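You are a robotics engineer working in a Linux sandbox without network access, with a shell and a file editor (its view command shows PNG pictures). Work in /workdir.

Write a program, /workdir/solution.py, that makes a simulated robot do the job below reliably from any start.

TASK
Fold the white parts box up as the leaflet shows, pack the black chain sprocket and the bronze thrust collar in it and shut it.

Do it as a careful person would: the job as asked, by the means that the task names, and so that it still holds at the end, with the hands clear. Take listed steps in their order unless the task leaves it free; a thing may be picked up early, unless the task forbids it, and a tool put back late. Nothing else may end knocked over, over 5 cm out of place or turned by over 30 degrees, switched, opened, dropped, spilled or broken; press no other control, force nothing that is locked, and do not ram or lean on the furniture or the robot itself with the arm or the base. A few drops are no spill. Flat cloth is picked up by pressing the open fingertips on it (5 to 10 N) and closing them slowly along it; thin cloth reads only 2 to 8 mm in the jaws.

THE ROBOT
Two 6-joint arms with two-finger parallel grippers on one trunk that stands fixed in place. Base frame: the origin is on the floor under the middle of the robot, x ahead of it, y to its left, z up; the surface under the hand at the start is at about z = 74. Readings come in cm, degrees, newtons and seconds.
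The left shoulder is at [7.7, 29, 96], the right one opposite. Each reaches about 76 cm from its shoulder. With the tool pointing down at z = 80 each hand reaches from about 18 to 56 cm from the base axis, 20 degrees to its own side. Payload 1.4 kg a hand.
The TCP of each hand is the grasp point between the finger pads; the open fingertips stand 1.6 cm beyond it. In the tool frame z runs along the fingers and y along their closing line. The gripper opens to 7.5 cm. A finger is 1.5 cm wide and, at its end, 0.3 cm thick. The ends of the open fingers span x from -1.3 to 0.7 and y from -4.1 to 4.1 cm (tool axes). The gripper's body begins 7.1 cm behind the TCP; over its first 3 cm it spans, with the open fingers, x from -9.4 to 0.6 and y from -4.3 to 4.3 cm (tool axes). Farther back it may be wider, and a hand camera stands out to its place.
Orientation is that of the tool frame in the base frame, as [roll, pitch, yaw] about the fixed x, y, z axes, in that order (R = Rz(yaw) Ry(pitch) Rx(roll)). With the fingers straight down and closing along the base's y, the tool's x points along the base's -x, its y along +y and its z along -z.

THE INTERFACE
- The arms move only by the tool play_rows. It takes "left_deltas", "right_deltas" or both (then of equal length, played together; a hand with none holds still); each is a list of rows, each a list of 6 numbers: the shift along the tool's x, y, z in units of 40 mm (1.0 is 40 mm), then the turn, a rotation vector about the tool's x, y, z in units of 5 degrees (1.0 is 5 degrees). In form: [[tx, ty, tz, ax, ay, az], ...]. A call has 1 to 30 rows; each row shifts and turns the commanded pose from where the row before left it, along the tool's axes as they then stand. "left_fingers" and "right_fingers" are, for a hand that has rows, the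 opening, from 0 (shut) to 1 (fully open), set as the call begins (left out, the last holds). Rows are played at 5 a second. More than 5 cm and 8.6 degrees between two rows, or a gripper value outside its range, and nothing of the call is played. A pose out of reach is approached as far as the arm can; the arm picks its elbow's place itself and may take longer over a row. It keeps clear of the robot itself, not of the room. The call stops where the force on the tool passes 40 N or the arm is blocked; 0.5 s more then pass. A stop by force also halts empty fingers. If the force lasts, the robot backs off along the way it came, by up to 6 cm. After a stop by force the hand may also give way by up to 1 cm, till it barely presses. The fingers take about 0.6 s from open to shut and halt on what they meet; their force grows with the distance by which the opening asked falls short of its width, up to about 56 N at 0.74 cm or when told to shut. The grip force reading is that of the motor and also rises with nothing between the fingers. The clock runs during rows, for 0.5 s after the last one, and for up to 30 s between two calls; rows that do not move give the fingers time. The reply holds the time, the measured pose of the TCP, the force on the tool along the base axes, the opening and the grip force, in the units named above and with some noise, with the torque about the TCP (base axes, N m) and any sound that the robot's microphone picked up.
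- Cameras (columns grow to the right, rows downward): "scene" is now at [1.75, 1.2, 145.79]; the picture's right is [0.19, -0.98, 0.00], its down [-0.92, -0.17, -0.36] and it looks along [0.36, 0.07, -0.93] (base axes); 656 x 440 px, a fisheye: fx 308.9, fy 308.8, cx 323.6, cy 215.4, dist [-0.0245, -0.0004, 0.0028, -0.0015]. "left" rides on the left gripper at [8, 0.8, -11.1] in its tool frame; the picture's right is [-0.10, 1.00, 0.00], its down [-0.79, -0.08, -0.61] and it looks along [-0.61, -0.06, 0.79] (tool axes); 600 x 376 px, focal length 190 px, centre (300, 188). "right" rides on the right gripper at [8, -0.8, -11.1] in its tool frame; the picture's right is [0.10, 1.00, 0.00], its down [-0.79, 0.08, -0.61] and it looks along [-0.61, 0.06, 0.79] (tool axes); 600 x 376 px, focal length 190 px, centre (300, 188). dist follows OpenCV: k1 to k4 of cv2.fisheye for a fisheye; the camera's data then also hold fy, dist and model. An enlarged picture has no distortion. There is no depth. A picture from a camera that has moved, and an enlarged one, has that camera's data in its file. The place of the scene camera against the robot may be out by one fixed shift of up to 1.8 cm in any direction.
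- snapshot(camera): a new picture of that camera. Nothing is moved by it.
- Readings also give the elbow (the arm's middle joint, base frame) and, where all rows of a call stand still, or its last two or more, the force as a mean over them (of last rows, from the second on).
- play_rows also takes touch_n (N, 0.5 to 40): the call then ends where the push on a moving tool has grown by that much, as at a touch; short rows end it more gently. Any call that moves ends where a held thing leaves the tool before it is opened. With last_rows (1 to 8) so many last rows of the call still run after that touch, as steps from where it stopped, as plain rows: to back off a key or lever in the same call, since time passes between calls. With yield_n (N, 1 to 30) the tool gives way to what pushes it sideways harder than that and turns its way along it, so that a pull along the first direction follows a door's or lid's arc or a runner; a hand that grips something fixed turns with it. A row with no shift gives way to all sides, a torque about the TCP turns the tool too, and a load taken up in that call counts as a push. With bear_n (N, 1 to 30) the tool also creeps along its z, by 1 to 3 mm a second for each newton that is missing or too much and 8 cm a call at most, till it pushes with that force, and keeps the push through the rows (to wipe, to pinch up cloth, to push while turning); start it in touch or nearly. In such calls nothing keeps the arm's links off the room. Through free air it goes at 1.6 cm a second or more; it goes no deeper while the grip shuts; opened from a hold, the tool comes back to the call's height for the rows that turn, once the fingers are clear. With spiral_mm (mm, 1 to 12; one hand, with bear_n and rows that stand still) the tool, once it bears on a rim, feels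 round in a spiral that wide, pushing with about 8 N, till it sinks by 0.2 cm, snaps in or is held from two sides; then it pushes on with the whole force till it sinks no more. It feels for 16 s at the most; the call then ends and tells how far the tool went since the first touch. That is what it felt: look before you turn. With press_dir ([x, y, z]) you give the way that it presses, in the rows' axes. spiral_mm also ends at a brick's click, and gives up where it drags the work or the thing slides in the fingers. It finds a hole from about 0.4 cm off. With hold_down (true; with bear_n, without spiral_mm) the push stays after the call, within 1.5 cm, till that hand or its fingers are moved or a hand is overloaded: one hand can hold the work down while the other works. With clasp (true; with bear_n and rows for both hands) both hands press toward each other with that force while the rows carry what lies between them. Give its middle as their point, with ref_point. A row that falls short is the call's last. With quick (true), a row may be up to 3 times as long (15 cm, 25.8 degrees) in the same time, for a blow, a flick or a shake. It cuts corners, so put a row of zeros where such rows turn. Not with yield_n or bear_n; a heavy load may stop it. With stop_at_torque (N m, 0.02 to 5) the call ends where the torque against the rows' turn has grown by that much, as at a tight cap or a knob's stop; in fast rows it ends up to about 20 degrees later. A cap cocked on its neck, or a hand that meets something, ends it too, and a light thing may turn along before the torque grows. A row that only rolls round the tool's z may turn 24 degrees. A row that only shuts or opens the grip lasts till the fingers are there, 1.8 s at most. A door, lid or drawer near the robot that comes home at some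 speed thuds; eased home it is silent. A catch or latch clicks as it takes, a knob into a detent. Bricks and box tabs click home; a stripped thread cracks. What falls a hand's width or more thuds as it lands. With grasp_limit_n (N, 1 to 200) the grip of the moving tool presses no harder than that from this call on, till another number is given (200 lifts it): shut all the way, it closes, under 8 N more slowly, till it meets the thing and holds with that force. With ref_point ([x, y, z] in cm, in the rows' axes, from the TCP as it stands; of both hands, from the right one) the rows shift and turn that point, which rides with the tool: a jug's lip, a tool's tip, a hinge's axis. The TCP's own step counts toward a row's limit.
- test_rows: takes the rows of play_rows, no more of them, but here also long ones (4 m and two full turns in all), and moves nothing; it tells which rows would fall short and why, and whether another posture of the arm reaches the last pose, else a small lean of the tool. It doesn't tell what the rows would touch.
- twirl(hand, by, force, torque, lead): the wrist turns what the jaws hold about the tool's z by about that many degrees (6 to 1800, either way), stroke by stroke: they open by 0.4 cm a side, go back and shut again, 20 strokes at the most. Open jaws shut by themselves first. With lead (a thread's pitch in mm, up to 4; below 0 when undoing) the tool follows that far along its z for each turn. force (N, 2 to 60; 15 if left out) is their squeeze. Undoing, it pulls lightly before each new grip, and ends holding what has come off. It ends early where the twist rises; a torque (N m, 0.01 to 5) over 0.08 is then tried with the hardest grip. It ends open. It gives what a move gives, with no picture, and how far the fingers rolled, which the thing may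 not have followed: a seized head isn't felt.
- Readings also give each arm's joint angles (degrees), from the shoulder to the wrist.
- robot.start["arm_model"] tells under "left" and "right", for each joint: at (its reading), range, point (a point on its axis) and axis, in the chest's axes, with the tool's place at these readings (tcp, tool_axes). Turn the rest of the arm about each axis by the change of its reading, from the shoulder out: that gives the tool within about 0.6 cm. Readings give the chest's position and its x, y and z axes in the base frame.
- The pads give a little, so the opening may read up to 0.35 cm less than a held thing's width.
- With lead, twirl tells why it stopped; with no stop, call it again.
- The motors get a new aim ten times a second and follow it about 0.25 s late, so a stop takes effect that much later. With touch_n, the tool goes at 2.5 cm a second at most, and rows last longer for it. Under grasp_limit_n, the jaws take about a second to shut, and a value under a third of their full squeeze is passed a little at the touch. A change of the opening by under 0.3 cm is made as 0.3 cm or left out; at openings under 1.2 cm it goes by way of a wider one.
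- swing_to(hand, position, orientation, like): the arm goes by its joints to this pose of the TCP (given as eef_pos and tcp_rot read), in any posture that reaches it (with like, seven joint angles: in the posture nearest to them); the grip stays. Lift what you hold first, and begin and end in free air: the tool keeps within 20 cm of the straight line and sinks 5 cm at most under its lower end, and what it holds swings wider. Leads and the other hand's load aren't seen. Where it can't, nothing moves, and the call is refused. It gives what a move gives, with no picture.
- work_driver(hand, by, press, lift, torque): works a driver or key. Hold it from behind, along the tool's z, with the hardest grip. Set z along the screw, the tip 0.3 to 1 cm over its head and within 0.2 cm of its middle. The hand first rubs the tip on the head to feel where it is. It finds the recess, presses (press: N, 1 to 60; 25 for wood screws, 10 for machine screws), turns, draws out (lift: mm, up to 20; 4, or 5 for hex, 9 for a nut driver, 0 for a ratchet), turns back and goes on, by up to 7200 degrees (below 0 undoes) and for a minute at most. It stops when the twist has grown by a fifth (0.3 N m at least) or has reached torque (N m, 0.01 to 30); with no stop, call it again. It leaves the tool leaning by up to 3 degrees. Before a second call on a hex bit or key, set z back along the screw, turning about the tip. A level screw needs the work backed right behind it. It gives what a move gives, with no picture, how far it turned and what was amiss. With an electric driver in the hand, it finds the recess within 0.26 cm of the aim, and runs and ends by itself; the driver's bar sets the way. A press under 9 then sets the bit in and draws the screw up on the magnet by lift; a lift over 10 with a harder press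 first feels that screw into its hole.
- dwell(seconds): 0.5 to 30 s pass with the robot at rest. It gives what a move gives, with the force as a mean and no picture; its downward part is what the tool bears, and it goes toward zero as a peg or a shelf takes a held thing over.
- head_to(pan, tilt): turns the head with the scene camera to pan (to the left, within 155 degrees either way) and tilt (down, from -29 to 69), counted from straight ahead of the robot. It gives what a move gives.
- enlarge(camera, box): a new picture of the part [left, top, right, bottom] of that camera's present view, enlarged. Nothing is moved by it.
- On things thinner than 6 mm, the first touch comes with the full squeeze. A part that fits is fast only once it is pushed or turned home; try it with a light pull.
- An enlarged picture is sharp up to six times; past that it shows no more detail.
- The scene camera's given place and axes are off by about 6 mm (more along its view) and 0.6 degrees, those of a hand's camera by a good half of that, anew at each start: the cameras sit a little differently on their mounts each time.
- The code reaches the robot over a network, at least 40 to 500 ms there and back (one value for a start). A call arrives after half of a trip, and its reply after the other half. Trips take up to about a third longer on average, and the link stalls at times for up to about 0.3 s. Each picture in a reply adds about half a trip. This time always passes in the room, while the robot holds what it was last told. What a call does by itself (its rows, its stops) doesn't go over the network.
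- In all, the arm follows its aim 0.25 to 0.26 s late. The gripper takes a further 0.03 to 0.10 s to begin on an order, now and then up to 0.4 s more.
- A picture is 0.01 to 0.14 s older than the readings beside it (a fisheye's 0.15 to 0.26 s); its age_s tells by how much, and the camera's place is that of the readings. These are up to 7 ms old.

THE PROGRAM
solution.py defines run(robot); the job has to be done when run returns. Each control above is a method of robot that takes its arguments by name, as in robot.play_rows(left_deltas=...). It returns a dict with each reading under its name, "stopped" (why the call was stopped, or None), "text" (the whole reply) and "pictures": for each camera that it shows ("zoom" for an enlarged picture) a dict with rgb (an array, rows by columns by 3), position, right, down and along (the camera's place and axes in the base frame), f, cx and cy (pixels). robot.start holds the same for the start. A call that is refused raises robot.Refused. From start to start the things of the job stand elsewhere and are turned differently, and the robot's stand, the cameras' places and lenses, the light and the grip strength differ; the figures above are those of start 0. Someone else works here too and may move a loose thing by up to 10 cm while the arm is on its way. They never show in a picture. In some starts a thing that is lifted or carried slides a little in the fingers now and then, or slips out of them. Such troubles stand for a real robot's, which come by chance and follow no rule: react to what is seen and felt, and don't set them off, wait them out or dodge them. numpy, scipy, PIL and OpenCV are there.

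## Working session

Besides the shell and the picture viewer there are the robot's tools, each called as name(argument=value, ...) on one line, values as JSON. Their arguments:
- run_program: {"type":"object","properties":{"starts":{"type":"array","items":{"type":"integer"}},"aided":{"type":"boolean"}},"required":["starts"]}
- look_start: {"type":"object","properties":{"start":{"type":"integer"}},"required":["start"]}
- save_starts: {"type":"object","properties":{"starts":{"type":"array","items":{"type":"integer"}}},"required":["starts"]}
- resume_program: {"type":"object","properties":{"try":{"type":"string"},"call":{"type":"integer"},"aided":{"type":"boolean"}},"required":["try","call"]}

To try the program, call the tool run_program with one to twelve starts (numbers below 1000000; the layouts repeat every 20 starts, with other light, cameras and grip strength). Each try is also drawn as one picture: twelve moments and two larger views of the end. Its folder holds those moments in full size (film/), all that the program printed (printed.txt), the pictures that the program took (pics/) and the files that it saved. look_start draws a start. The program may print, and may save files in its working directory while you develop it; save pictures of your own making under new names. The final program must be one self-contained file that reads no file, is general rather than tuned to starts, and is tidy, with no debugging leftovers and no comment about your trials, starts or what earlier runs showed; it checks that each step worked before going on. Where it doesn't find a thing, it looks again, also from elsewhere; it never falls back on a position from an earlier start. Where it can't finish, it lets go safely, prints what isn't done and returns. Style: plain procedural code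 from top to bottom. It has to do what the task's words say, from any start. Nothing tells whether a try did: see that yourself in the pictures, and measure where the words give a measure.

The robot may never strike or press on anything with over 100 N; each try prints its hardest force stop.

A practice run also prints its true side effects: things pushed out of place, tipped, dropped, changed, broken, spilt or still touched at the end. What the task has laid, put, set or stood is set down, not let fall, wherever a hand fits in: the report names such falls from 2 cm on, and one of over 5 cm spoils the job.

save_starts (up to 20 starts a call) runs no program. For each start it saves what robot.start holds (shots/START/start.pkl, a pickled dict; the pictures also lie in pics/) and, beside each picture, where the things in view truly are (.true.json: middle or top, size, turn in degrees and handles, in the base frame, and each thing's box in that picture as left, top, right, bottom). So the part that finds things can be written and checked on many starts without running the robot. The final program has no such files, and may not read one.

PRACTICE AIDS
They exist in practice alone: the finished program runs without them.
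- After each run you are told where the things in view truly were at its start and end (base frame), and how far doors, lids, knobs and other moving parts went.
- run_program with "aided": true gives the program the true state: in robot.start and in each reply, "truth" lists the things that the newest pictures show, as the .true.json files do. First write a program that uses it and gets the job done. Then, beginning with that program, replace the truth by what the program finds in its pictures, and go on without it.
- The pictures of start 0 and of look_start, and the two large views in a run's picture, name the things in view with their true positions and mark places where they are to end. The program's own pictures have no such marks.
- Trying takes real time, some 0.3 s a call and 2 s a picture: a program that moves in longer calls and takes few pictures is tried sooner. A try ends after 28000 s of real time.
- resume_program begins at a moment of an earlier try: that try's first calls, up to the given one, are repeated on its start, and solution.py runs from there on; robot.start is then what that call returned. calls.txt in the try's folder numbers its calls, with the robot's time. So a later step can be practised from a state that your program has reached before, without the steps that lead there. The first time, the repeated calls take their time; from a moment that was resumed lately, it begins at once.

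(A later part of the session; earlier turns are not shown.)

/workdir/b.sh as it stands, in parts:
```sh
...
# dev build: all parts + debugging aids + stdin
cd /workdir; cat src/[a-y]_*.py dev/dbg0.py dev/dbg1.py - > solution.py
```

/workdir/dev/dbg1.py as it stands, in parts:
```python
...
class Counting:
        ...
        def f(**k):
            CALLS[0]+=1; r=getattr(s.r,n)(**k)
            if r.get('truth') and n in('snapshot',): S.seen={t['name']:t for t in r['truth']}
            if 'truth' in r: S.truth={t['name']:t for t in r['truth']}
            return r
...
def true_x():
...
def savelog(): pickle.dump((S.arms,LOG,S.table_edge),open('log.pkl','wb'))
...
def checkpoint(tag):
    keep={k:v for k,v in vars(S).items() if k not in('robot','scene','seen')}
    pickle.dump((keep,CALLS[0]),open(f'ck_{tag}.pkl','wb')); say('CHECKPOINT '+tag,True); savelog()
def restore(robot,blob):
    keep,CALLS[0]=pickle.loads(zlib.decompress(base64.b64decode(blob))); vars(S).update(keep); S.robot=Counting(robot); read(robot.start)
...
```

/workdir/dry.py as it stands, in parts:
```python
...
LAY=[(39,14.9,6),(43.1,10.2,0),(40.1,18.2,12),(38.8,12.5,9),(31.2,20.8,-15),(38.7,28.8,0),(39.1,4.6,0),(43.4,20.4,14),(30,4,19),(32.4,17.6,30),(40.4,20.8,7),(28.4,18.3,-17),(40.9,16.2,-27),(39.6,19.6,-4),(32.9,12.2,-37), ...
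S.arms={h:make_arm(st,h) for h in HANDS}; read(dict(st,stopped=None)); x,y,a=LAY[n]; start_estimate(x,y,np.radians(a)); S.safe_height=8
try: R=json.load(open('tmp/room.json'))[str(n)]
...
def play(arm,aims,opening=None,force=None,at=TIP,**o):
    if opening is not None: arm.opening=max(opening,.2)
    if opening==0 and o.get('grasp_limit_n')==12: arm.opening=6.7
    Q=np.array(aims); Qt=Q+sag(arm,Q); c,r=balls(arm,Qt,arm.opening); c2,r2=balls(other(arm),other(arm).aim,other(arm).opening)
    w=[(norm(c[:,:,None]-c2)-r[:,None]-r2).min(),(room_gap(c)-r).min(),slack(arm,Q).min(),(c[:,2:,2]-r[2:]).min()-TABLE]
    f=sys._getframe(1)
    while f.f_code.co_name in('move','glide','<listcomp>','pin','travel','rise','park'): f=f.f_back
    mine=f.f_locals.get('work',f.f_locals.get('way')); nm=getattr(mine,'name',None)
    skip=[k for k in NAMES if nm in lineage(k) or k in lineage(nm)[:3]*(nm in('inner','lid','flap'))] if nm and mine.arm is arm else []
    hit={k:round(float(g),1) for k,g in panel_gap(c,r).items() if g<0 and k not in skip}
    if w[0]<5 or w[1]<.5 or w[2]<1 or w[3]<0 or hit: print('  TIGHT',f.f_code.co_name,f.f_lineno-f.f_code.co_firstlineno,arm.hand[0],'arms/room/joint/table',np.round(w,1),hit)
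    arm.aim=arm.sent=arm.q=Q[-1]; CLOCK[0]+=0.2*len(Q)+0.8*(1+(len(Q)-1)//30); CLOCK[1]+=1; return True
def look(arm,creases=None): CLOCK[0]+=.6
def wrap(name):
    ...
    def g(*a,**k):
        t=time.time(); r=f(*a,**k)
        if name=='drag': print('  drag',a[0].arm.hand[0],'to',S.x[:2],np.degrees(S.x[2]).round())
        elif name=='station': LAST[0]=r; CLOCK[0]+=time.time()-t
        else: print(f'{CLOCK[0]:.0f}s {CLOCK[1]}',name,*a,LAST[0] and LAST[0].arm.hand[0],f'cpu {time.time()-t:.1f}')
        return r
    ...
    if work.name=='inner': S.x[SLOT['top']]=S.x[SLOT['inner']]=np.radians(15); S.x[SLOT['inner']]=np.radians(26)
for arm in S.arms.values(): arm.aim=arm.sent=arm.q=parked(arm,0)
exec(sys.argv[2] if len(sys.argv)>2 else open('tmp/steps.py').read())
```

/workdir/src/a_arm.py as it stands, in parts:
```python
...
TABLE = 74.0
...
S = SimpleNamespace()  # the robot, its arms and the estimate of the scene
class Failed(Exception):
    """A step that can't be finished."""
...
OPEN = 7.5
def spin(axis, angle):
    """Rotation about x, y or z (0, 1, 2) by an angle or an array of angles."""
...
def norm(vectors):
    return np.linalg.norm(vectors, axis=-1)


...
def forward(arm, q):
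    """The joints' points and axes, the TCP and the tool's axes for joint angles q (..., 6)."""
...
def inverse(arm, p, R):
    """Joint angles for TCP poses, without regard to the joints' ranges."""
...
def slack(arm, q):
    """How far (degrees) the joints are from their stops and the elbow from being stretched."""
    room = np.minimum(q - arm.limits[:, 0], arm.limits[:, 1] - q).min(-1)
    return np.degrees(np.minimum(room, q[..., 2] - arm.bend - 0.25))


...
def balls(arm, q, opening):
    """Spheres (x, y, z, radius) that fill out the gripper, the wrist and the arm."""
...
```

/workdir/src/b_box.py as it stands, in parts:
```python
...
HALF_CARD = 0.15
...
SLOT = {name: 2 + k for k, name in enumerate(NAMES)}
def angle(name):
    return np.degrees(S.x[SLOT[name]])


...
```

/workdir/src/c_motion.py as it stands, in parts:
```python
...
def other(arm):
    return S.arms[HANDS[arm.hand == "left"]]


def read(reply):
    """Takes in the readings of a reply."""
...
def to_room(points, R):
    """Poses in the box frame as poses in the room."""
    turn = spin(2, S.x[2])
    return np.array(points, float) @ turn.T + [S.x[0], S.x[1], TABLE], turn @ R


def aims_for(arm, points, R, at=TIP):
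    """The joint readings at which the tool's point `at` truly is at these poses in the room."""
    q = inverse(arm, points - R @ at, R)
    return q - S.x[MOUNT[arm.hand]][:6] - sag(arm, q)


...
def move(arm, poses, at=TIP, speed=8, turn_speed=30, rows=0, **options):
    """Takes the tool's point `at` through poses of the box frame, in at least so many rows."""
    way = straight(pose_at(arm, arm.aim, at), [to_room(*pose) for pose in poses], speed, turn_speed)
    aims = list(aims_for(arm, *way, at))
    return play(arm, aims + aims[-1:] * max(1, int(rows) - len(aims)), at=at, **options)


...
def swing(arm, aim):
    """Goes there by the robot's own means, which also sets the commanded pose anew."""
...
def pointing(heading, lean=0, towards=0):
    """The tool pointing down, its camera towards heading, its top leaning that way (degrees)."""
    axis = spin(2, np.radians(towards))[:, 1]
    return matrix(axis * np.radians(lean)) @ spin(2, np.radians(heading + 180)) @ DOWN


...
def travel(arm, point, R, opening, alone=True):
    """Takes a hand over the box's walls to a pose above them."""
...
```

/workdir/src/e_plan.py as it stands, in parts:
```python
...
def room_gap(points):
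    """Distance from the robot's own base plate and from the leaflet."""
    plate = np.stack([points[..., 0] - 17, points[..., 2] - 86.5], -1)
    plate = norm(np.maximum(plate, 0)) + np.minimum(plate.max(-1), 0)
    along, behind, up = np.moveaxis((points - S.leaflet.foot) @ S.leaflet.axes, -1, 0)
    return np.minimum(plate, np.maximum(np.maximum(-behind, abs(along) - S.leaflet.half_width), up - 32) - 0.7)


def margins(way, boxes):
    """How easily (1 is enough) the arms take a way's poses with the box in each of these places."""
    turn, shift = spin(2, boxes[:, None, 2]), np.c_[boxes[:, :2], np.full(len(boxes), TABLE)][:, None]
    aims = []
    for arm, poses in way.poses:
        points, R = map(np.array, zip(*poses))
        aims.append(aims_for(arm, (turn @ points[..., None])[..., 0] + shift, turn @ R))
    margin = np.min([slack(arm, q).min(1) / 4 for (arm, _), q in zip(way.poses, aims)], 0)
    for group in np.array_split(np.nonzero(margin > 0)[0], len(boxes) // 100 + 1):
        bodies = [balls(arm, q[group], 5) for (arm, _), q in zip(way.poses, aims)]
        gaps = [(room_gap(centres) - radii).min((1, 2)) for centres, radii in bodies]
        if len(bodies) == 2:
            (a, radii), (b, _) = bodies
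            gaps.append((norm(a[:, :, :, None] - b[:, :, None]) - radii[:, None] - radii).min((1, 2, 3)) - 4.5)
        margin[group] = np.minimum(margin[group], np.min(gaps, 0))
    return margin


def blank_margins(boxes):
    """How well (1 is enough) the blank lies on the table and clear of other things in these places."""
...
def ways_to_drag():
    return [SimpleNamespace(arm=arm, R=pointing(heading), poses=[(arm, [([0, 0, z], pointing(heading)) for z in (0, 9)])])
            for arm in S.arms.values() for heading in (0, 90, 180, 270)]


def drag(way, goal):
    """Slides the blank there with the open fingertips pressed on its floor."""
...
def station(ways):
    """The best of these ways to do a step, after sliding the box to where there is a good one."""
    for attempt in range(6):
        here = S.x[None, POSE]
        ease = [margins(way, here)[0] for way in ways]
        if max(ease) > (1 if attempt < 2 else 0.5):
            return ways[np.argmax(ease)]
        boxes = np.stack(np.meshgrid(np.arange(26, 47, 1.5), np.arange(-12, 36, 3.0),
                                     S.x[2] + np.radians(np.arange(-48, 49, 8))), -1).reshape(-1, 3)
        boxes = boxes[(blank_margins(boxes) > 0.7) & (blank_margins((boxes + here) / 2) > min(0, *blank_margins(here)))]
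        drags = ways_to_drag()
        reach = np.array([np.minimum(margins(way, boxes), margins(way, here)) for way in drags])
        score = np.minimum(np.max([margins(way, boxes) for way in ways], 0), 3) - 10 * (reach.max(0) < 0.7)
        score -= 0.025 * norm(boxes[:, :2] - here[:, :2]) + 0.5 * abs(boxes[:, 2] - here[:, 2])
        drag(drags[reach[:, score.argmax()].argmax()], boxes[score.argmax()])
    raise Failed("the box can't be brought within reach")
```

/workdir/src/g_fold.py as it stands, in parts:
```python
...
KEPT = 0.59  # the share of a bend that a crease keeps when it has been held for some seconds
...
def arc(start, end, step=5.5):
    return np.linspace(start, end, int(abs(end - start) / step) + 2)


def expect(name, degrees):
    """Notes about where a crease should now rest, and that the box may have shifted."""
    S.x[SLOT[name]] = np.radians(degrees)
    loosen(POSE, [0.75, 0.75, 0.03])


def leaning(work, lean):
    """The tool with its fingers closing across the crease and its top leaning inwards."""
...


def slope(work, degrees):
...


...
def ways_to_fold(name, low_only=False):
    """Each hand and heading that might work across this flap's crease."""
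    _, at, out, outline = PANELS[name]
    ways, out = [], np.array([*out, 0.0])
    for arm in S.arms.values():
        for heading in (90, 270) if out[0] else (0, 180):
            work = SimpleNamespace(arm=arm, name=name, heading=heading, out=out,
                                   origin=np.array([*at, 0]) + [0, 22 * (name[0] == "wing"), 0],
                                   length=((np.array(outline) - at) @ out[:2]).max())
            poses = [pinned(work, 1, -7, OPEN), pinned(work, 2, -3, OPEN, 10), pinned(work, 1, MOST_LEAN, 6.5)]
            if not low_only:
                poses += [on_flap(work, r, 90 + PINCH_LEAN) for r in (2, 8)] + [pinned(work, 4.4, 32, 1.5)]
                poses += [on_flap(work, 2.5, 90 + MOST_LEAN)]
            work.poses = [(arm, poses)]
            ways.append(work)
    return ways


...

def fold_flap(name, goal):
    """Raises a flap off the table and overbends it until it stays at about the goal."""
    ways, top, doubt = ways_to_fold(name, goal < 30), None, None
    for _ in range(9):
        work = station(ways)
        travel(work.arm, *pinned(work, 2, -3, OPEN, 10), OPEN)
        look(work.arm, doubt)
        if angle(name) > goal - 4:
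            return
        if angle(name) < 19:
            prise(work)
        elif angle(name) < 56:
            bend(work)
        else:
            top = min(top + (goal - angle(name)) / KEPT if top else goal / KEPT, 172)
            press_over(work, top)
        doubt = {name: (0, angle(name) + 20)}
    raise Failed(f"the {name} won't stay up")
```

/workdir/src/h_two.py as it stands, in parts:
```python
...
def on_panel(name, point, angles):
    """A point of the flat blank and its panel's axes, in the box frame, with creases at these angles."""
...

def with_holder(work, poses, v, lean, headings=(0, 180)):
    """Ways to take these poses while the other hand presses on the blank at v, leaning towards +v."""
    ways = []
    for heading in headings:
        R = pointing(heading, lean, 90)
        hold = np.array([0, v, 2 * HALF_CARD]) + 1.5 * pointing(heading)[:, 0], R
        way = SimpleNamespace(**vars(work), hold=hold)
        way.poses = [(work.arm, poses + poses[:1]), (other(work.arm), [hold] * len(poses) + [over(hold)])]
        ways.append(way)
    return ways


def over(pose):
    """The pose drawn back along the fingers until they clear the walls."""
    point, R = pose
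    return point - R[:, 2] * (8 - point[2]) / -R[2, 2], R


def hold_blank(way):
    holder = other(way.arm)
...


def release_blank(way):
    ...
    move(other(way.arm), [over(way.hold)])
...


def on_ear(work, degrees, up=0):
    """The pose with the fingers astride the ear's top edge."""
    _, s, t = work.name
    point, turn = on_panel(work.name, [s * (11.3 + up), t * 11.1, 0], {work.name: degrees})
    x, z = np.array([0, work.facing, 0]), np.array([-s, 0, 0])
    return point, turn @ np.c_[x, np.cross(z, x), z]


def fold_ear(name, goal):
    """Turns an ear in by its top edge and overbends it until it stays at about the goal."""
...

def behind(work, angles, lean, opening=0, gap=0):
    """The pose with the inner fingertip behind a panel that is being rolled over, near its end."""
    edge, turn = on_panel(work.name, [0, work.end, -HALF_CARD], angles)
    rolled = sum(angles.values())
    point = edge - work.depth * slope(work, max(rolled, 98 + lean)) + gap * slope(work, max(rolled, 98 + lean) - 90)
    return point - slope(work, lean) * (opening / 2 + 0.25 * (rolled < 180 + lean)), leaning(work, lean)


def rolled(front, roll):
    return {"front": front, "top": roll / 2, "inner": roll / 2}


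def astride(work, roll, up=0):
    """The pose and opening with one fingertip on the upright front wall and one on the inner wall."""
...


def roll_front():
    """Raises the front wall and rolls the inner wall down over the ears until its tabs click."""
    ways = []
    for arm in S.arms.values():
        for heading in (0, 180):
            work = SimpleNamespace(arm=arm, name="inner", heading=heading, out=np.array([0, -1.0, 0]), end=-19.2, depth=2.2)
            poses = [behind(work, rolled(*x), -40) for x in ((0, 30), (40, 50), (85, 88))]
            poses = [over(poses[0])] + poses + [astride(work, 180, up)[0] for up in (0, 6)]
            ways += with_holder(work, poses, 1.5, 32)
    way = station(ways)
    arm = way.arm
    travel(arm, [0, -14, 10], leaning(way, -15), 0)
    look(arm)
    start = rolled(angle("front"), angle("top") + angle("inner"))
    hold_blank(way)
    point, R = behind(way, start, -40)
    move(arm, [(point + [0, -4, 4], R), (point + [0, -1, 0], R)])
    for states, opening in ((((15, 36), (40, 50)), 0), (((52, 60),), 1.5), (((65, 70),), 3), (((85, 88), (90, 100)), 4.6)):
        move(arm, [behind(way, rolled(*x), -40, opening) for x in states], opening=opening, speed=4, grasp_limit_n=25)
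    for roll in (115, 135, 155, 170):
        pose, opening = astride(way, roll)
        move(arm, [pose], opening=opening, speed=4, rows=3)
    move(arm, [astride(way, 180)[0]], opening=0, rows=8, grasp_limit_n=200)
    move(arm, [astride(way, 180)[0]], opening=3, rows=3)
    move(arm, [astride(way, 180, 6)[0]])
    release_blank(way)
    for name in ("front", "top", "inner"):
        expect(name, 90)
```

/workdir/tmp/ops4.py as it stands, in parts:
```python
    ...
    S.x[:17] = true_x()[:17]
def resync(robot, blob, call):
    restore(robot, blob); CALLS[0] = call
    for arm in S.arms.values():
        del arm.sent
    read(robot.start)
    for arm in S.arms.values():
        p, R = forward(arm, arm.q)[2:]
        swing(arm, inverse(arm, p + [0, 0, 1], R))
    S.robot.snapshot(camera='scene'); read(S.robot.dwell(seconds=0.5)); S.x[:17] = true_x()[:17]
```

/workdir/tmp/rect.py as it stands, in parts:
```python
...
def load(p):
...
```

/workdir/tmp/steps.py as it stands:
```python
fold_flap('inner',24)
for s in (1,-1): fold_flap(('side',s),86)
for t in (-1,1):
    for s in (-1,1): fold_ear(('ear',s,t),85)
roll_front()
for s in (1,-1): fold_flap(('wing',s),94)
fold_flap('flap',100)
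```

```bash
cd /workdir; python3 - <<'EOF'
s=open('dry.py').read()
s=s.replace("f.f_locals.get('work',f.f_locals.get('way'))","f.f_locals.get('way',f.f_locals.get('work'))").replace("if g<0 and k not in skip}","if g<0 and k not in skip and f.f_code.co_name!='drag'}")
s=s.replace("for arm in S.arms.values(): arm.aim=","""def why(ways,box):
    box=np.array([[box[0],box[1],np.radians(box[2])]]); turn,shift=spin(2,box[0,2]),np.r_[box[0,:2],TABLE]
    for way in sorted(ways,key=lambda w:-margins(w,box)[0])[:4]:
        out=[]; B=[]
        for arm,poses in way.poses:
            p,R=map(np.array,zip(*poses)); q=aims_for(arm,p@turn.T+shift,turn@R); sl=slack(arm,q); k=sl.argmin(); room=np.degrees(np.minimum(q[k]-arm.limits[:,0],arm.limits[:,1]-q[k]))
            c,r=balls(arm,q,5); B.append(c); out.append(f'{arm.hand[0]} slack {sl.min():.0f}@{k} J{room.argmin()+1 if room.min()<=sl.min()+.01 else "str"} room {(room_gap(c)-r).min():.1f}')
        if len(B)==2: g=(norm(B[0][:,:,None]-B[1][:,None])-r[:,None]-r).min((1,2)); out.append(f'gap {g}')
        print('   ',*out)
def survey(ways):
    boxes=np.stack(np.meshgrid(np.arange(26,47,1.5),np.arange(-12,36,3.),np.radians(np.arange(-48,49,8))),-1).reshape(-1,3); P,S.parts=S.parts,[]; boxes=boxes[blank_margins(boxes)>.7]; S.parts=P
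    m=np.max([margins(w,boxes) for w in ways],0); o=m.argmax(); print('  n>1',(m>1).sum(),'of',len(m),'best',boxes[o,:2],np.degrees(boxes[o,2]).round(),m[o].round(1)); return boxes,m
for arm in S.arms.values(): arm.aim=""")
open('dry.py','w').write(s)
EOF
cat > tmp/s1.py <<'EOF'
class Stop(Exception): pass
def station(ways):
    survey(ways); why(ways,(34,10,0)); raise Stop
for s in (-1,1): S.x[SLOT['side',s]]=1.5
for t in (-1,1):
    for s in (-1,1):
        print(s,t)
        try: fold_ear(('ear',s,t),85)
        except Stop: S.x[SLOT['ear',s,t]]=1.5
try: roll_front()
except Stop: pass
EOF
python3 dry.py 0 "$(cat tmp/s1.py)"
```

```text
-1 -1
  n>1 245 of 1332 best [44. -6.] 16.0 8.1
    l slack 17@4 J6 room 3.7 r slack -15@6 J4 room -0.8 gap [-3.8  0.2  1.6  0.7 -3.5 -3.3 -0.4]
    l slack 17@4 J6 room 3.7 r slack -15@6 J4 room 1.2 gap [-1.   2.3  1.8  1.8 -1.8 -3.3  1.3]
    r slack -25@0 J6 room 3.7 l slack 39@6 J4 room 5.2 gap [22.  21.6 23.9 18.7 12.8 22.2 22.9]
    l slack -46@2 J6 room 1.5 r slack -15@6 J4 room 1.2 gap [-0.8 -0.7 -1.1 -1.1 -0.7 -1.3 -0.6]
1 -1
  n>1 276 of 1332 best [ 33.5 -12. ] -8.0 7.6
    r slack 5@5 J4 room 9.7 l slack 39@6 J4 room 5.2 gap [21.5 19.6 18.7 20.1 15.2 22.2 22.2]
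    l slack -8@1 J6 room 10.8 r slack -15@6 J4 room -0.8 gap [7.1 5.  4.9 4.1 4.6 3.4 2.8]
    l slack -8@1 J6 room 10.8 r slack -15@6 J4 room 1.2 gap [4.4 3.4 3.  2.7 2.1 3.6 0. ]
    l slack -33@4 J6 room 8.2 r slack -15@6 J4 room 1.2 gap [-3.1 -1.5  4.9  2.6 -0.1  6.2 -4.5]
-1 1
  n>1 253 of 1332 best [ 42.5 -12. ] -16.0 1.6
    l slack 14@0 J6 room 3.7 r slack 58@6 J3 room 5.2 gap [17.8 14.6 15.2 10.6  5.6 14.2 17.8]
    r slack -14@0 Jstr room 2.0 l slack -23@6 J4 room 5.2 gap [-2.1 -3.2 -4.1 -2.8 -0.5 -3.5 -1.4]
    r slack -14@0 Jstr room 2.0 l slack -25@6 J4 room 7.5 gap [-5.4 -3.6 -3.5 -6.6 -3.1 -4.5 -1.9]
    l slack 14@0 J6 room 3.7 r slack -26@6 J6 room 8.9 gap [16.2 12.8 15.1 10.7  4.3 14.  16.3]
1 1
  n>1 546 of 1332 best [33.5 -3. ] 0.0 4.1
    l slack 27@5 J4 room 12.2 r slack 58@6 J3 room 5.2 gap [14.  11.5 10.7 12.   8.2 14.  15.8]
    r slack -23@1 J6 room 7.2 l slack -23@6 J4 room 5.2 gap [-0.8 -3.7 -3.8 -3.8 -3.8 -1.2 -4.9]
    r slack -23@1 J6 room 7.2 l slack -25@6 J4 room 7.5 gap [-3.8 -4.5 -4.6 -4.4 -4.6 -3.8 -6.5]
    l slack 27@5 J4 room 12.2 r slack -26@6 J6 room 8.9 gap [14.5 12.  13.  11.9  8.3 14.4 16.1]
  n>1 0 of 1332 best [32. 12.] -16.0 -0.0
    r slack 25@5 J4 room 6.7 l slack 49@0 J3 room 5.2 gap [21.1 13.8 10.9  3.4  3.4  5.3 24.5]
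    l slack -30@0 J4 room 1.5 r slack -26@6 J4 room 4.1 gap [-4.3 -5.  -4.4 -0.4  0.5 -2.1 -4.4]
    l slack -30@0 J4 room 1.5 r slack -24@6 J4 room 0.2 gap [-3.4 -5.2 -3.5 -1.6 -1.2 -4.  -5.1]
    l slack -32@0 J4 room 3.2 r slack -26@6 J4 room 4.1 gap [-3.7 -5.5 -3.5 -0.2 -1.1 -0.6 -5.7]
```

```bash
cd /workdir; python3 - <<'EOF'
import json,cv2,numpy as np
ims=[]
for n in range(20):
    for c in ('right',):
        T=json.load(open(f'shots/{n}/pics/000_{c}.true.json'))['things']; im=cv2.imread(f'shots/{n}/pics/000_{c}.png')
        for t in T:
            if 'sprocket' in t['name'] or 'collar' in t['name']:
                b=t.get('box') or [v for k,v in t.items() if 'box' in k][0]
                x,y=int((b[0]+b[2])/2),int((b[1]+b[3])/2)
                if 35<x<565 and 35<y<340 and len(ims)<18: ims.append(cv2.resize(im[y-32:y+32,x-32:x+32],None,fx=3,fy=3,interpolation=cv2.INTER_CUBIC)); last=t
while len(ims)%6: ims.append(ims[0]*0)
cv2.imwrite('tmp/a.png',np.vstack([np.hstack(ims[i:i+6]) for i in range(0,len(ims),6)])); print(last)
EOF
```

```text
Traceback (most recent call last):
  File "<stdin>", line 8, in <module>
IndexError: list index out of range
```

View /workdir/tmp/a.png

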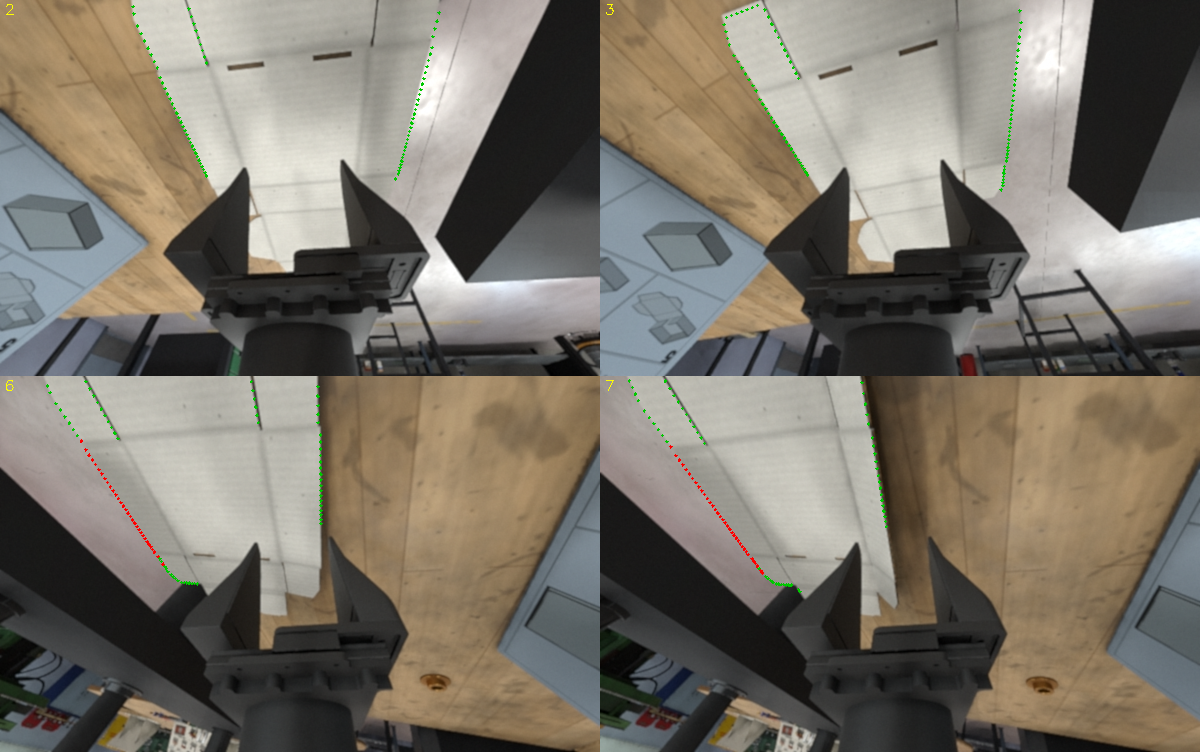

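```bash
cd /workdir; python3 - <<'EOF'
import json,cv2,numpy as np
ims=[]
for n in range(20):
    for c in ('right',):
        T=json.load(open(f'shots/{n}/pics/000_{c}.true.json'))['things']; im=cv2.imread(f'shots/{n}/pics/000_{c}.png')
        for t in T:
            if 'sprocket' in t['name'] or 'collar' in t['name']:
                b=[v for k,v in t.items() if isinstance(v,list) and len(v)==4][0]
                x,y=int((b[0]+b[2])/2),int((b[1]+b[3])/2)
                if 35<x<565 and 35<y<340 and len(ims)<12: ims.append(cv2.resize(im[y-32:y+32,x-32:x+32],None,fx=2.5,fy=2.5,interpolation=cv2.INTER_CUBIC)); last=t
while len(ims)%6: ims.append(ims[0]*0)
cv2.imwrite('tmp/a.png',np.vstack([np.hstack(ims[i:i+6]) for i in range(0,len(ims),6)])); print(last)
EOF
```

```text
Traceback (most recent call last):
  File "<stdin>", line 8, in <module>
IndexError: list index out of range
```

View /workdir/tmp/a.png

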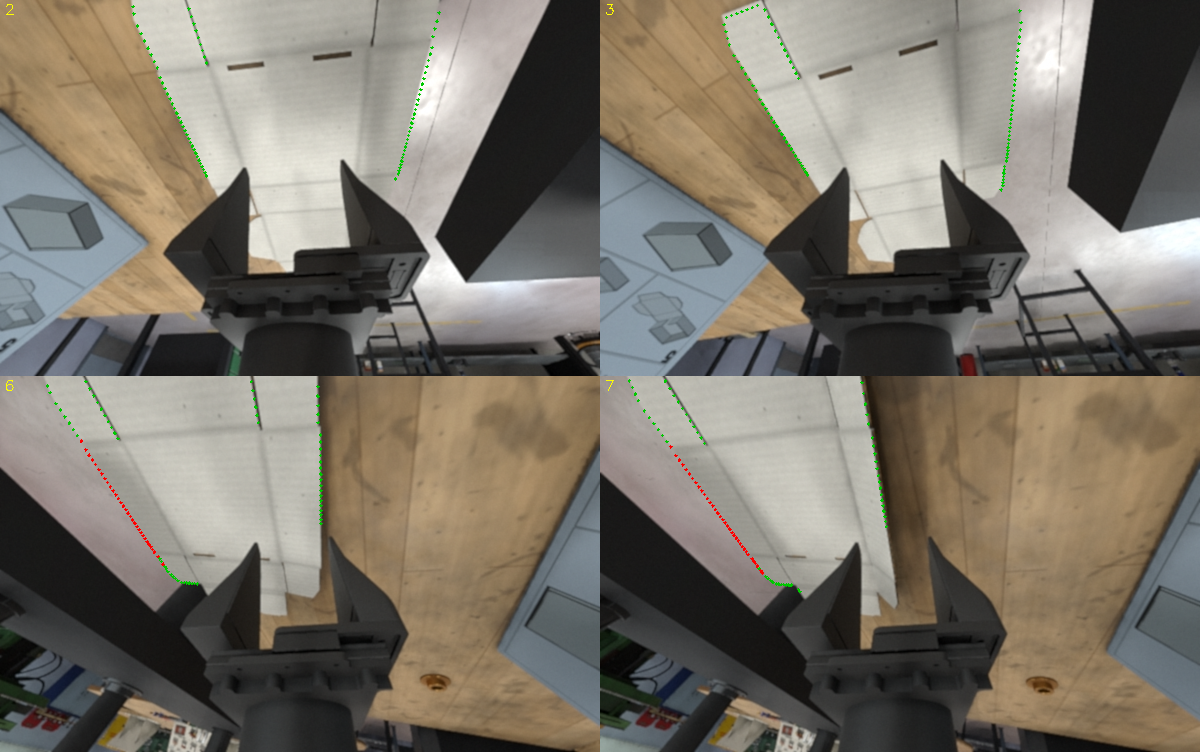

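```bash
cd /workdir; python3 - <<'EOF'
s=open('src/e_plan.py').read()
s=s.replace("for arm, poses in way.poses:","for arm, poses, _ in way.poses:")
s=s.replace("for (arm, _), q in zip(way.poses, aims)], 0)","for (arm, _, _), q in zip(way.poses, aims)], 0)")
s=s.replace("balls(arm, q[group], 5) for (arm, _), q in","balls(arm, q[group], opening) for (arm, _, opening), q in")
s=s.replace('''    return [SimpleNamespace(arm=arm, R=pointing(heading), poses=[(arm, [([0, 0, z], pointing(heading)) for z in (0, 9)])])
            for arm in S.arms.values() for heading in (0, 90, 180, 270)]''','''    return [SimpleNamespace(arm=arm, R=R, poses=[(arm, [([0, 0, 0], R), ([0, 0, 9], R)], OPEN)])
            for arm in S.arms.values() for R in map(pointing, (0, 90, 180, 270))]''')
old=s[s.index("        drags = ways_to_drag()"):s.index("    raise Failed(\"the box can't be brought")]
new='''        drags = ways_to_drag()
        reach = np.array([np.minimum(margins(way, boxes), margins(way, here)) for way in drags])
        score = 10 * (reach.max(0) > 0.7) - 0.025 * norm(boxes[:, :2] - here[:, :2]) - 1.5 * abs(boxes[:, 2] - here[:, 2])
        suited = reach.max(0) > 0.7
        for step, weight in zip([ways] + S.next_steps, (1, 0.5, 0.5, 0.5, 0.5)):
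            ease = np.max([margins(way, boxes[suited]) for way in step], 0)
            score[suited] += weight * np.clip(ease, -10 * (step is ways), 2.5)
            suited[suited] = ease > 1.5
        drag(drags[reach[:, score.argmax()].argmax()], boxes[score.argmax()])
'''
s=s.replace(old,new).replace("score = 10 * (reach.max(0) > 0.7)","score = 100 * (reach.max(0) > 0.7)")
s=s.replace("len(boxes) // 100 + 1):","len(boxes) // 100 + 1):\n        if not len(group):\n            continue")
open('src/e_plan.py','w').write(s)

s=open('src/g_fold.py').read()
s=s.replace("work.poses = [(arm, poses)]","work.poses = [(arm, poses, 5)]")
s=s.replace('''def fold_flap(name, goal):''','''def fold_flap(ways, goal):''').replace("ways, top, doubt = ways_to_fold(name, goal < 30), None, None","name, top, doubt = ways[0].name, None, None")
open('src/g_fold.py','w').write(s)

s=open('src/h_two.py').read()
s=s.replace("def with_holder(work, poses, v, lean, headings=(0, 180)):","def with_holder(work, poses, v, lean):").replace("for heading in headings:","for heading in (0, 180):")
s=s.replace("way.poses = [(work.arm, poses + poses[:1]), (other(work.arm), [hold] * len(poses) + [over(hold)])]","way.poses = [(work.arm, poses + poses[:1], 5), (other(work.arm), [hold] * len(poses) + [over(hold)], 0)]")
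old=s[s.index("def on_ear("):s.index("def behind(")]
new='''EAR_START = 32  # closing the open fingers at this angle takes a straight ear along


def on_ear(work, degrees, up=0):
    """The pose with the fingers astride the ear's top edge."""
    _, s, t = work.name
    angles = {work.name: degrees, ("side", s): angle(("side", s)) if angle(("side", s)) > 60 else 87}
    point, turn = on_panel(work.name, [s * (11.3 + up), t * 11.1, 0], angles)
    x, z = np.array([0, work.facing, 0]), np.array([-s, 0, 0])
    return point, turn @ np.c_[x, np.cross(z, x), z]


def ways_to_turn(ear):
    ways = []
    for arm in S.arms.values():
        for facing in (-1, 1):
            work = SimpleNamespace(arm=arm, name=ear, facing=facing)
            poses = [on_ear(work, *pose) for pose in ((EAR_START, 6), (EAR_START, 0), (90, 0), (150, 0), (90, 6))]
            ways += with_holder(work, poses, *((20, 10) if ear[2] < 0 else (-10.5, -30)))
    return ways


def fold_ear(ways, goal):
    """Turns an ear in by its top edge and overbends it until it stays at about the goal."""
    name, top, doubt = ways[0].name, None, None
    for _ in range(4):
        way = station(ways)
        arm = way.arm
        travel(arm, *on_ear(way, max(angle(name), EAR_START), 6), OPEN)
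        look(arm, doubt)
        if angle(name) > goal - 7:
            return
        start = max(angle(name), EAR_START)
        top = min(top + goal - angle(name), 152) if top else goal / KEPT
        hold_blank(way)
        move(arm, [on_ear(way, start, up) for up in (3, 0)], opening=OPEN if start < 60 else 4)
        move(arm, [on_ear(way, start)], opening=0, rows=4, grasp_limit_n=20)
        move(arm, [on_ear(way, x) for x in arc(start, top, 7.5)], turn_speed=40, rows=(top - start) // 7.5 + 27)
        move(arm, [on_ear(way, x) for x in arc(top, goal, 7.5)], turn_speed=40)
        move(arm, [on_ear(way, goal)], opening=3.5, rows=2)
        move(arm, [on_ear(way, goal, 6)])
        release_blank(way)
        expect(name, goal)
        doubt = {name: (0, 115)}
    raise Failed(f"the {name} won't stay in")


'''
s=s.replace(old,new)
s=s.replace('''def roll_front():
    """Raises the front wall and rolls the inner wall down over the ears until its tabs click."""
    ways = []''','''def ways_to_roll():
    ways = []''').replace('''            ways += with_holder(work, poses, 1.5, 32)
''','''            ways += with_holder(work, poses, 2, 32)
    return ways


def roll_front(ways):
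    """Raises the front wall and rolls the inner wall down over the ears until its tabs click."""
''')
open('src/h_two.py','w').write(s)
s=open('dry.py').read()
s=s.replace("for arm,poses in way.poses:","for arm,poses,op in way.poses:").replace("balls(arm,q,5); B.append","balls(arm,q,op); B.append").replace("name,*a,LAST[0] and","name,getattr(a[0][0],'name','') if a else '',LAST[0] and").replace("S.safe_height=8","S.safe_height=8; S.next_steps=[]")
open('dry.py','w').write(s)
s=open('dev/dbg1.py').read()
s=s.replace("S.safe_height=8","S.safe_height=8; S.next_steps=[]")
s+='''def resync(robot, blob, call):
    restore(robot, blob); CALLS[0] = call; S.next_steps=[]
    for arm in S.arms.values(): del arm.sent
    read(robot.start)
    for arm in S.arms.values():
        p, R = forward(arm, arm.q)[2:]
        swing(arm, inverse(arm, p + [0, 0, 1], R))
    S.robot.snapshot(camera='scene'); read(S.robot.dwell(seconds=0.5)); S.x[:17] = true_x()[:17]
def do_steps(first=0,last=99):
    steps=folding_steps()
    try:
        for k,(do,ways,*goal) in enumerate(steps):
            if first<=k<last:
                S.next_steps=[step[1] for step in steps[k+1:]]; do(ways,*goal); S.next_steps=[]; checkpoint(str(k+1))
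    finally: savelog()
'''
open('dev/dbg1.py','w').write(s)
EOF
cat > src/m_steps.py <<'EOF'


def folding_steps():
    """Each step's function, the ways to do it and the angle at which its flap is to rest."""
    steps = [(fold_flap, ways_to_fold("inner", low_only=True), 24)]
    steps += [(fold_flap, ways_to_fold(("side", s)), 86) for s in (1, -1)]
    steps += [(fold_ear, ways_to_turn(("ear", s, t)), 85) for t in (-1, 1) for s in (-1, 1)]
    steps += [(roll_front, ways_to_roll())]
    steps += [(fold_flap, ways_to_fold(("wing", s)), 95) for s in (1, -1)]
    return steps + [(fold_flap, ways_to_fold("flap"), 101)]
EOF
cat > tmp/steps.py <<'EOF'
steps=folding_steps()
for k,(do,ways,*goal) in enumerate(steps):
    S.next_steps=[step[1] for step in steps[k+1:]]; do(ways,*goal)
EOF
time python3 dry.py 0
```

```text
24s 9 fold_flap inner l cpu 0.1
  drag l to [36.5 15. ] 14.0
99s 41 fold_flap ('side', 1) l cpu 1.0
158s 65 fold_flap ('side', -1) l cpu 0.1
197s 80 fold_ear ('ear', -1, -1) r cpu 0.1
  drag l to [33.5  6. ] 6.0
256s 104 fold_ear ('ear', 1, -1) r cpu 1.2
296s 119 fold_ear ('ear', -1, 1) l cpu 0.1
333s 133 fold_ear ('ear', 1, 1) l cpu 0.1
  drag l to [33.5  6. ] 6.0
  drag l to [33.5  6. ] 6.0
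  TIGHT hold_blank 4 l arms/room/joint/table [16.4  3.6 45.6  1.7] {('side', 1): -0.0, ('ear', 1, 1): -0.7}
  TIGHT roll_front 11 r arms/room/joint/table [ 3.6  8.6 51.7  6.9] {}
  TIGHT roll_front 14 r arms/room/joint/table [ 4.4  7.9 54.   4. ] {('ear', 1, -1): -0.0}
  TIGHT roll_front 14 r arms/room/joint/table [ 6.2  7.7 44.2  4.5] {('ear', 1, -1): -0.3}
  TIGHT roll_front 15 r arms/room/joint/table [ 5.5  7.6 39.3  4.5] {('ear', 1, -1): -0.5}
  TIGHT release_blank 1 l arms/room/joint/table [ 7.8  3.6 45.6  2.2] {('ear', 1, 1): -0.4}
406s 168 roll_front inner r cpu 2.2
470s 194 fold_flap ('wing', 1) l cpu 0.1
  drag l to [38.  6.] 6.0
543s 225 fold_flap ('wing', -1) l cpu 0.7
  TIGHT prise 9 l arms/room/joint/table [46.4  7.9 40.6  1.3] {('wing', 1): -0.4}
  TIGHT prise 10 l arms/room/joint/table [47.7  8.2 45.3  0.7] {('wing', 1): -0.4}
602s 249 fold_flap flap l cpu 0.1
real	0m6.731s
user	0m6.127s
sys	0m0.752s
```

```bash
cd /workdir; cat > tmp/s1.py <<'EOF'
for s in (-1,1): S.x[SLOT['side',s]]=1.5
S.x[:3]=33.5,6,.1
ways=ways_to_roll(); way=max(ways,key=lambda w:margins(w,S.x[None,:3])[0]); print(way.heading, way.hold[1][:,0])
for tag,pose,op in (('85',behind(way,rolled(85,88),-40,4.6),4.6),('100',behind(way,rolled(90,100),-40,4.6),4.6),*[(r,*astride(way,r)) for r in (115,135,155,180)]):
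    a,b=way.arm,other(way.arm); c,r=balls(a,aims_for(a,*to_room(*pose)),op); d,_=balls(b,aims_for(b,*to_room(*way.hold)),0)
    g=norm(c[:,None]-d)-r[:,None]-r; i,j=np.unravel_index(g.argmin(),g.shape); B=lambda p:(p-[*S.x[:2],TABLE])@spin(2,S.x[2])
    print(tag,pose[0],np.degrees(np.arccos(-pose[1][2,2])).round(),round(op,1),g.min().round(1),i,j,B(c[i]),B(d[j]))
EOF
python3 dry.py 0 "$(cat tmp/s1.py)"; cat dev/col.py | head -24
```

```text
180 [-1.  0. -0.]
85 [ 0.  -2.8  8.2] 40.0 4.6 3.6 0 29 [ 0.3 -1.1 10.9] [-0.6  4.4 11.2]
100 [ 0.  -2.3  7.2] 40.0 4.6 3.2 0 29 [ 0.3 -0.5  9.9] [-0.6  4.4 11.2]
115 [ 0.  -6.   3.7] 33.0 4.3 6.5 0 5 [ 0.3 -4.1  6. ] [0.9 2.9 3.2]
135 [ 0.  -6.3  3.2] 23.0 3.3 6.6 0 5 [ 0.4 -4.5  5. ] [0.9 2.9 3.2]
155 [ 0.  -6.7  2.8] 12.0 2.3 7.0 0 1 [ 0.4 -5.3  4.3] [-1.2  1.9  1.2]
180 [ 0.  -7.3  2.5] 0.0 1.0 5.6 25 20 [ 5.9 -3.8 13.7] [ 6.9  4.4 11.3]
def joints(A,q):
    R=np.eye(3);t=np.zeros(3);ax=[];pt=[]
    for i in range(6):
        ax.append(R@A['ax'][i]);pt.append(R@A['pt'][i]+t)
        Q=rv(A['ax'][i]*(q[i]-A['q0'][i])); t=t+R@(A['pt'][i]-Q@A['pt'][i]); R=R@Q
    return np.array(pt),np.array(ax),R@A['p']+t,R@A['R']
def tool_balls(op=0):
    B=[]
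    for s in (1,-1):
        y=op/2
        B+=[(0.05,s*(y+.12),1.2,0.45),(0.1,s*(y+.3),-1,0.5),(-2,s*(y+.3),-1,0.5),(-0.2,s*(y+.6),-3.5,0.8),(-4.2,s*(y+.6),-3.5,0.8),(-0.5,s*(y+1.2),-6,1.2),(-4.5,s*(y+1.2),-6,1.2),(-8.4,s*(y+1.2),-6.4,1.2)]
        B+=[(x,s*3.4,-8.6,1.5) for x in (-8.2,-5.7,-3.2,-0.7)]
    B+=[(-8.2,0,-8.6,1.5),(-0.7,0,-8.6,1.5),(-4.4,0,-11,3),(-4.4,0,-14,3),(-4.4,0,-17,3),(8.7,0,-12,1.8),(1.5,0,-12.3,.6),(4.5,0,-12.3,.6)]
    return np.array(B,float)
def balls(A,q,op=0):
    pt,ax,p,R=joints(A,q); T=tool_balls(op); out=[np.c_[T[:,:3]@R.T+p,T[:,3]]]
    out_=np.cross(ax[3],np.cross(pt[4]-pt[3],ax[3]))
    e=[(pt[4],3.3),(pt[4]+(pt[4]-pt[5])@ax[4]*ax[4]*0.6,3.0),(pt[3],3.6),((pt[3]+pt[4])/2,3.0)]
    e+=[(pt[2]+(pt[3]-pt[2])*t,3.4) for t in (0,.2,.4,.6,.8)]
    out.append(np.array([np.r_[c,r] for c,r in e])); return np.vstack(out)
def gap(a,b): return (np.linalg.norm(a[:,None,:3]-b[None,:,:3],axis=2)-a[:,None,3]-b[None,:,3]).min()
```

```bash
cd /workdir; python3 - <<'EOF'
s=open('src/h_two.py').read()
old=s[s.index("def behind("):s.index("def rolled(")]
new='''def behind(work, angles, lean, opening=0):
    """The pose with the inner fingertip behind a panel that is being rolled over, near its end."""
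    edge = on_panel(work.name, [0, work.end, -HALF_CARD], angles)[0]
    tilt = sum(angles.values())
    point = edge - work.depth * slope(work, max(tilt, 103 + lean))
    return point + slope(work, lean) * (opening / 2 + 0.25 * (tilt < 180 + lean)), leaning(work, lean)


'''
s=s.replace(old,new).replace("with_holder(work, poses, 2, 32)","with_holder(work, poses, 1.2, 32)").replace("+ 1.5 * pointing(heading)[:, 0]","+ 2 * pointing(heading)[:, 0]")
open('src/h_two.py','w').write(s)
EOF
python3 dry.py 0 | tail -14; for n in 3 13; do python3 dry.py $n 2>&1 | cut -c1-120| tail -30; done
```

```text
  drag l to [36.5 15. ] 14.0
99s 41 fold_flap ('side', 1) l cpu 0.8
158s 65 fold_flap ('side', -1) l cpu 0.1
197s 80 fold_ear ('ear', -1, -1) r cpu 0.1
  drag l to [35.  6.] 6.0
256s 104 fold_ear ('ear', 1, -1) r cpu 1.0
296s 119 fold_ear ('ear', -1, 1) l cpu 0.1
333s 133 fold_ear ('ear', 1, 1) l cpu 0.1
  drag l to [35.  6.] 6.0
  drag l to [35.  6.] 6.0
  drag l to [35.  6.] 6.0
  drag l to [35.  6.] 6.0
  drag l to [35.  6.] 6.0
  drag l to [35.  6.] 6.0
  drag l to [36.5 21. ] 9.0
39s 16 fold_flap inner l cpu 0.4
101s 41 fold_flap ('side', 1) l cpu 0.1
160s 65 fold_flap ('side', -1) l cpu 0.1
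  drag l to [38.  3.] 1.0
217s 88 fold_ear ('ear', -1, -1) r cpu 0.7
252s 102 fold_ear ('ear', 1, -1) r cpu 0.1
293s 117 fold_ear ('ear', -1, 1) l cpu 0.1
329s 131 fold_ear ('ear', 1, 1) l cpu 0.1
  drag l to [38.  3.] 1.0
  drag l to [38.  3.] 1.0
  drag l to [38.  3.] 1.0
  drag l to [38.  3.] 1.0
  drag l to [38.  3.] 1.0
  drag l to [38.  3.] 1.0
Traceback (most recent call last):
  File "/workdir/dry.py", line 63, in <module>
    exec(sys.argv[2] if len(sys.argv)>2 else open('tmp/steps.py').read())
    ~~~~^^^^^^^^^^^^^^^^^^^^^^^^^^^^^^^^^^^^^^^^^^^^^^^^^^^^^^^^^^^^^^^^^
  File "<string>", line 3, in <module>
  File "/workdir/dry.py", line 38, in g
    t=time.time(); r=f(*a,**k)
                     ~^^^^^^^^
  File "SRC", line 991, in roll_front
  File "/workdir/dry.py", line 38, in g
    t=time.time(); r=f(*a,**k)
                     ~^^^^^^^^
  File "SRC", line 732, in station
Failed: the box can't be brought within reach
23s 9 fold_flap inner l cpu 0.0
84s 34 fold_flap ('side', 1) l cpu 0.1
  drag l to [36.5 15. ] 12.0
159s 65 fold_flap ('side', -1) l cpu 0.5
198s 80 fold_ear ('ear', -1, -1) r cpu 0.1
  drag l to [32. 12.] -4.0
256s 104 fold_ear ('ear', 1, -1) r cpu 0.8
297s 119 fold_ear ('ear', -1, 1) l cpu 0.1
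334s 133 fold_ear ('ear', 1, 1) l cpu 0.1
  drag l to [32. 12.] -4.0
  drag l to [32. 12.] -4.0
  drag l to [32. 12.] -4.0
  drag l to [32. 12.] -4.0
  drag l to [32. 12.] -4.0
  drag l to [32. 12.] -4.0
Traceback (most recent call last):
  File "/workdir/dry.py", line 63, in <module>
    exec(sys.argv[2] if len(sys.argv)>2 else open('tmp/steps.py').read())
    ~~~~^^^^^^^^^^^^^^^^^^^^^^^^^^^^^^^^^^^^^^^^^^^^^^^^^^^^^^^^^^^^^^^^^
  File "<string>", line 3, in <module>
  File "/workdir/dry.py", line 38, in g
    t=time.time(); r=f(*a,**k)
                     ~^^^^^^^^
  File "SRC", line 991, in roll_front
  File "/workdir/dry.py", line 38, in g
    t=time.time(); r=f(*a,**k)
                     ~^^^^^^^^
  File "SRC", line 732, in station
Failed: the box can't be brought within reachTraceback (most recent call last):
  File "/workdir/dry.py", line 63, in <module>
    exec(sys.argv[2] if len(sys.argv)>2 else open('tmp/steps.py').read())
    ~~~~^^^^^^^^^^^^^^^^^^^^^^^^^^^^^^^^^^^^^^^^^^^^^^^^^^^^^^^^^^^^^^^^^
  File "<string>", line 3, in <module>
  File "/workdir/dry.py", line 38, in g
    t=time.time(); r=f(*a,**k)
                     ~^^^^^^^^
  File "SRC", line 991, in roll_front
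  File "/workdir/dry.py", line 38, in g
    t=time.time(); r=f(*a,**k)
                     ~^^^^^^^^
  File "SRC", line 732, in station
Failed: the box can't be brought within reach
```

```bash
cd /workdir; python3 - <<'EOF'
s=open('src/h_two.py').read()
old=s[s.index("def with_holder("):s.index("def over(")]
new='''def with_holder(work, held, free, v, lean):
    """Ways to take the poses held while the other hand presses on the blank at v, leaning towards +v."""
    ways = []
    for heading in (0, 180):
        hold = np.array([0, v, 2 * HALF_CARD]) + 2 * pointing(heading)[:, 0], pointing(heading, lean, 90)
        holder = [hold] * len(held) + [over(hold)] * len(free)
        way = SimpleNamespace(**vars(work), hold=hold)
        way.poses = [(work.arm, held + free, 3.5), (other(work.arm), holder, 0)]
        ways.append(way)
    return ways


'''
s=s.replace(old,new)
s=s.replace('''            poses = [on_ear(work, *pose) for pose in ((EAR_START, 6), (EAR_START, 0), (90, 0), (150, 0), (90, 6))]
            ways += with_holder(work, poses, *((20, 10) if ear[2] < 0 else (-10.5, -30)))''','''            held, free = [on_ear(work, x) for x in (EAR_START, 90, 150)], [on_ear(work, x, 6) for x in (EAR_START, 90)]
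            ways += with_holder(work, held, free, *((20, 10) if ear[2] < 0 else (-10.5, -30)))''')
s=s.replace('''            poses = [behind(work, rolled(*x), -40) for x in ((0, 30), (40, 50), (85, 88))]
            poses = [over(poses[0])] + poses + [astride(work, 180, up)[0] for up in (0, 6)]
            ways += with_holder(work, poses, 1.2, 32)''','''            held = [behind(work, rolled(*x), -40) for x in ((0, 30), (40, 50), (90, 100))] + [astride(work, 160)[0]]
            ways += with_holder(work, held, [over(held[0])] + [astride(work, 180, up)[0] for up in (0, 6)], 1.2, 32)''')
s=s.replace('''    for roll in (115, 135, 155, 170):''','''    for roll in (115, 135, 160):''').replace('''    move(arm, [astride(way, 180)[0]], opening=0, rows=8, grasp_limit_n=200)''','''    release_blank(way)
    move(arm, [astride(way, 180)[0]], opening=0, rows=8, grasp_limit_n=200)''').replace('''    move(arm, [astride(way, 180, 6)[0]])
    release_blank(way)''','''    move(arm, [astride(way, 180, 6)[0]])''')
open('src/h_two.py','w').write(s)
EOF
python3 dry.py 0 2>&1| tail -14; for n in 3 13; do python3 dry.py $n 2>&1 | cut -c1-120| tail -n +9 | head -20; done
```

```text
296s 119 fold_ear ('ear', -1, 1) l cpu 0.1
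333s 133 fold_ear ('ear', 1, 1) l cpu 0.1
  drag l to [35.  6.] 6.0
  drag l to [35.  6.] 6.0
  TIGHT hold_blank 4 l arms/room/joint/table [15.6  4.7 49.   1.7] {('ear', 1, 1): -0.1}
  TIGHT roll_front 14 r arms/room/joint/table [ 6.1  9.2 46.7  4.4] {('ear', 1, -1): -0.1}
  TIGHT roll_front 16 r arms/room/joint/table [30.5  9.  37.3  4.5] {('ear', 1, -1): -0.5}
404s 167 roll_front inner r cpu 2.3
468s 193 fold_flap ('wing', 1) l cpu 0.2
  drag l to [38.  6.] 6.0
541s 224 fold_flap ('wing', -1) l cpu 0.9
  TIGHT prise 9 l arms/room/joint/table [46.6  7.9 40.6  1.3] {('wing', 1): -0.4}
  TIGHT prise 10 l arms/room/joint/table [47.9  8.2 45.3  0.7] {('wing', 1): -0.4}
600s 248 fold_flap flap l cpu 0.2
329s 131 fold_ear ('ear', 1, 1) l cpu 0.1
  drag l to [38.  3.] 1.0
  drag l to [38.  3.] 1.0
  drag l to [38.  3.] 1.0
  drag l to [38.  3.] 1.0
  drag l to [38.  3.] 1.0
  drag l to [38.  3.] 1.0
Traceback (most recent call last):
  File "/workdir/dry.py", line 63, in <module>
    exec(sys.argv[2] if len(sys.argv)>2 else open('tmp/steps.py').read())
    ~~~~^^^^^^^^^^^^^^^^^^^^^^^^^^^^^^^^^^^^^^^^^^^^^^^^^^^^^^^^^^^^^^^^^
  File "<string>", line 3, in <module>
  File "/workdir/dry.py", line 38, in g
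    t=time.time(); r=f(*a,**k)
                     ~^^^^^^^^
  File "SRC", line 990, in roll_front
  File "/workdir/dry.py", line 38, in g
    t=time.time(); r=f(*a,**k)
                     ~^^^^^^^^
  File "SRC", line 732, in station
334s 133 fold_ear ('ear', 1, 1) l cpu 0.1
  drag l to [32. 12.] -4.0
  drag l to [32. 12.] -4.0
  TIGHT hold_blank 4 l arms/room/joint/table [15.5  3.2 45.1  1.7] {('ear', 1, 1): -0.1}
  TIGHT roll_front 14 r arms/room/joint/table [ 6.2  4.8 49.8  4.4] {('ear', 1, -1): -0.1}
  TIGHT roll_front 16 r arms/room/joint/table [25.5  5.1 36.   4.5] {('ear', 1, -1): -0.5}
403s 167 roll_front inner r cpu 1.3
467s 193 fold_flap ('wing', 1) l cpu 0.1
  drag l to [35. 12.] -4.0
542s 224 fold_flap ('wing', -1) l cpu 0.5
  TIGHT prise 9 l arms/room/joint/table [48.   8.8 45.8  1.3] {('wing', 1): -0.4}
  TIGHT prise 10 l arms/room/joint/table [49.3  8.9 50.   0.7] {('wing', 1): -0.4}
601s 248 fold_flap flap l cpu 0.1
```

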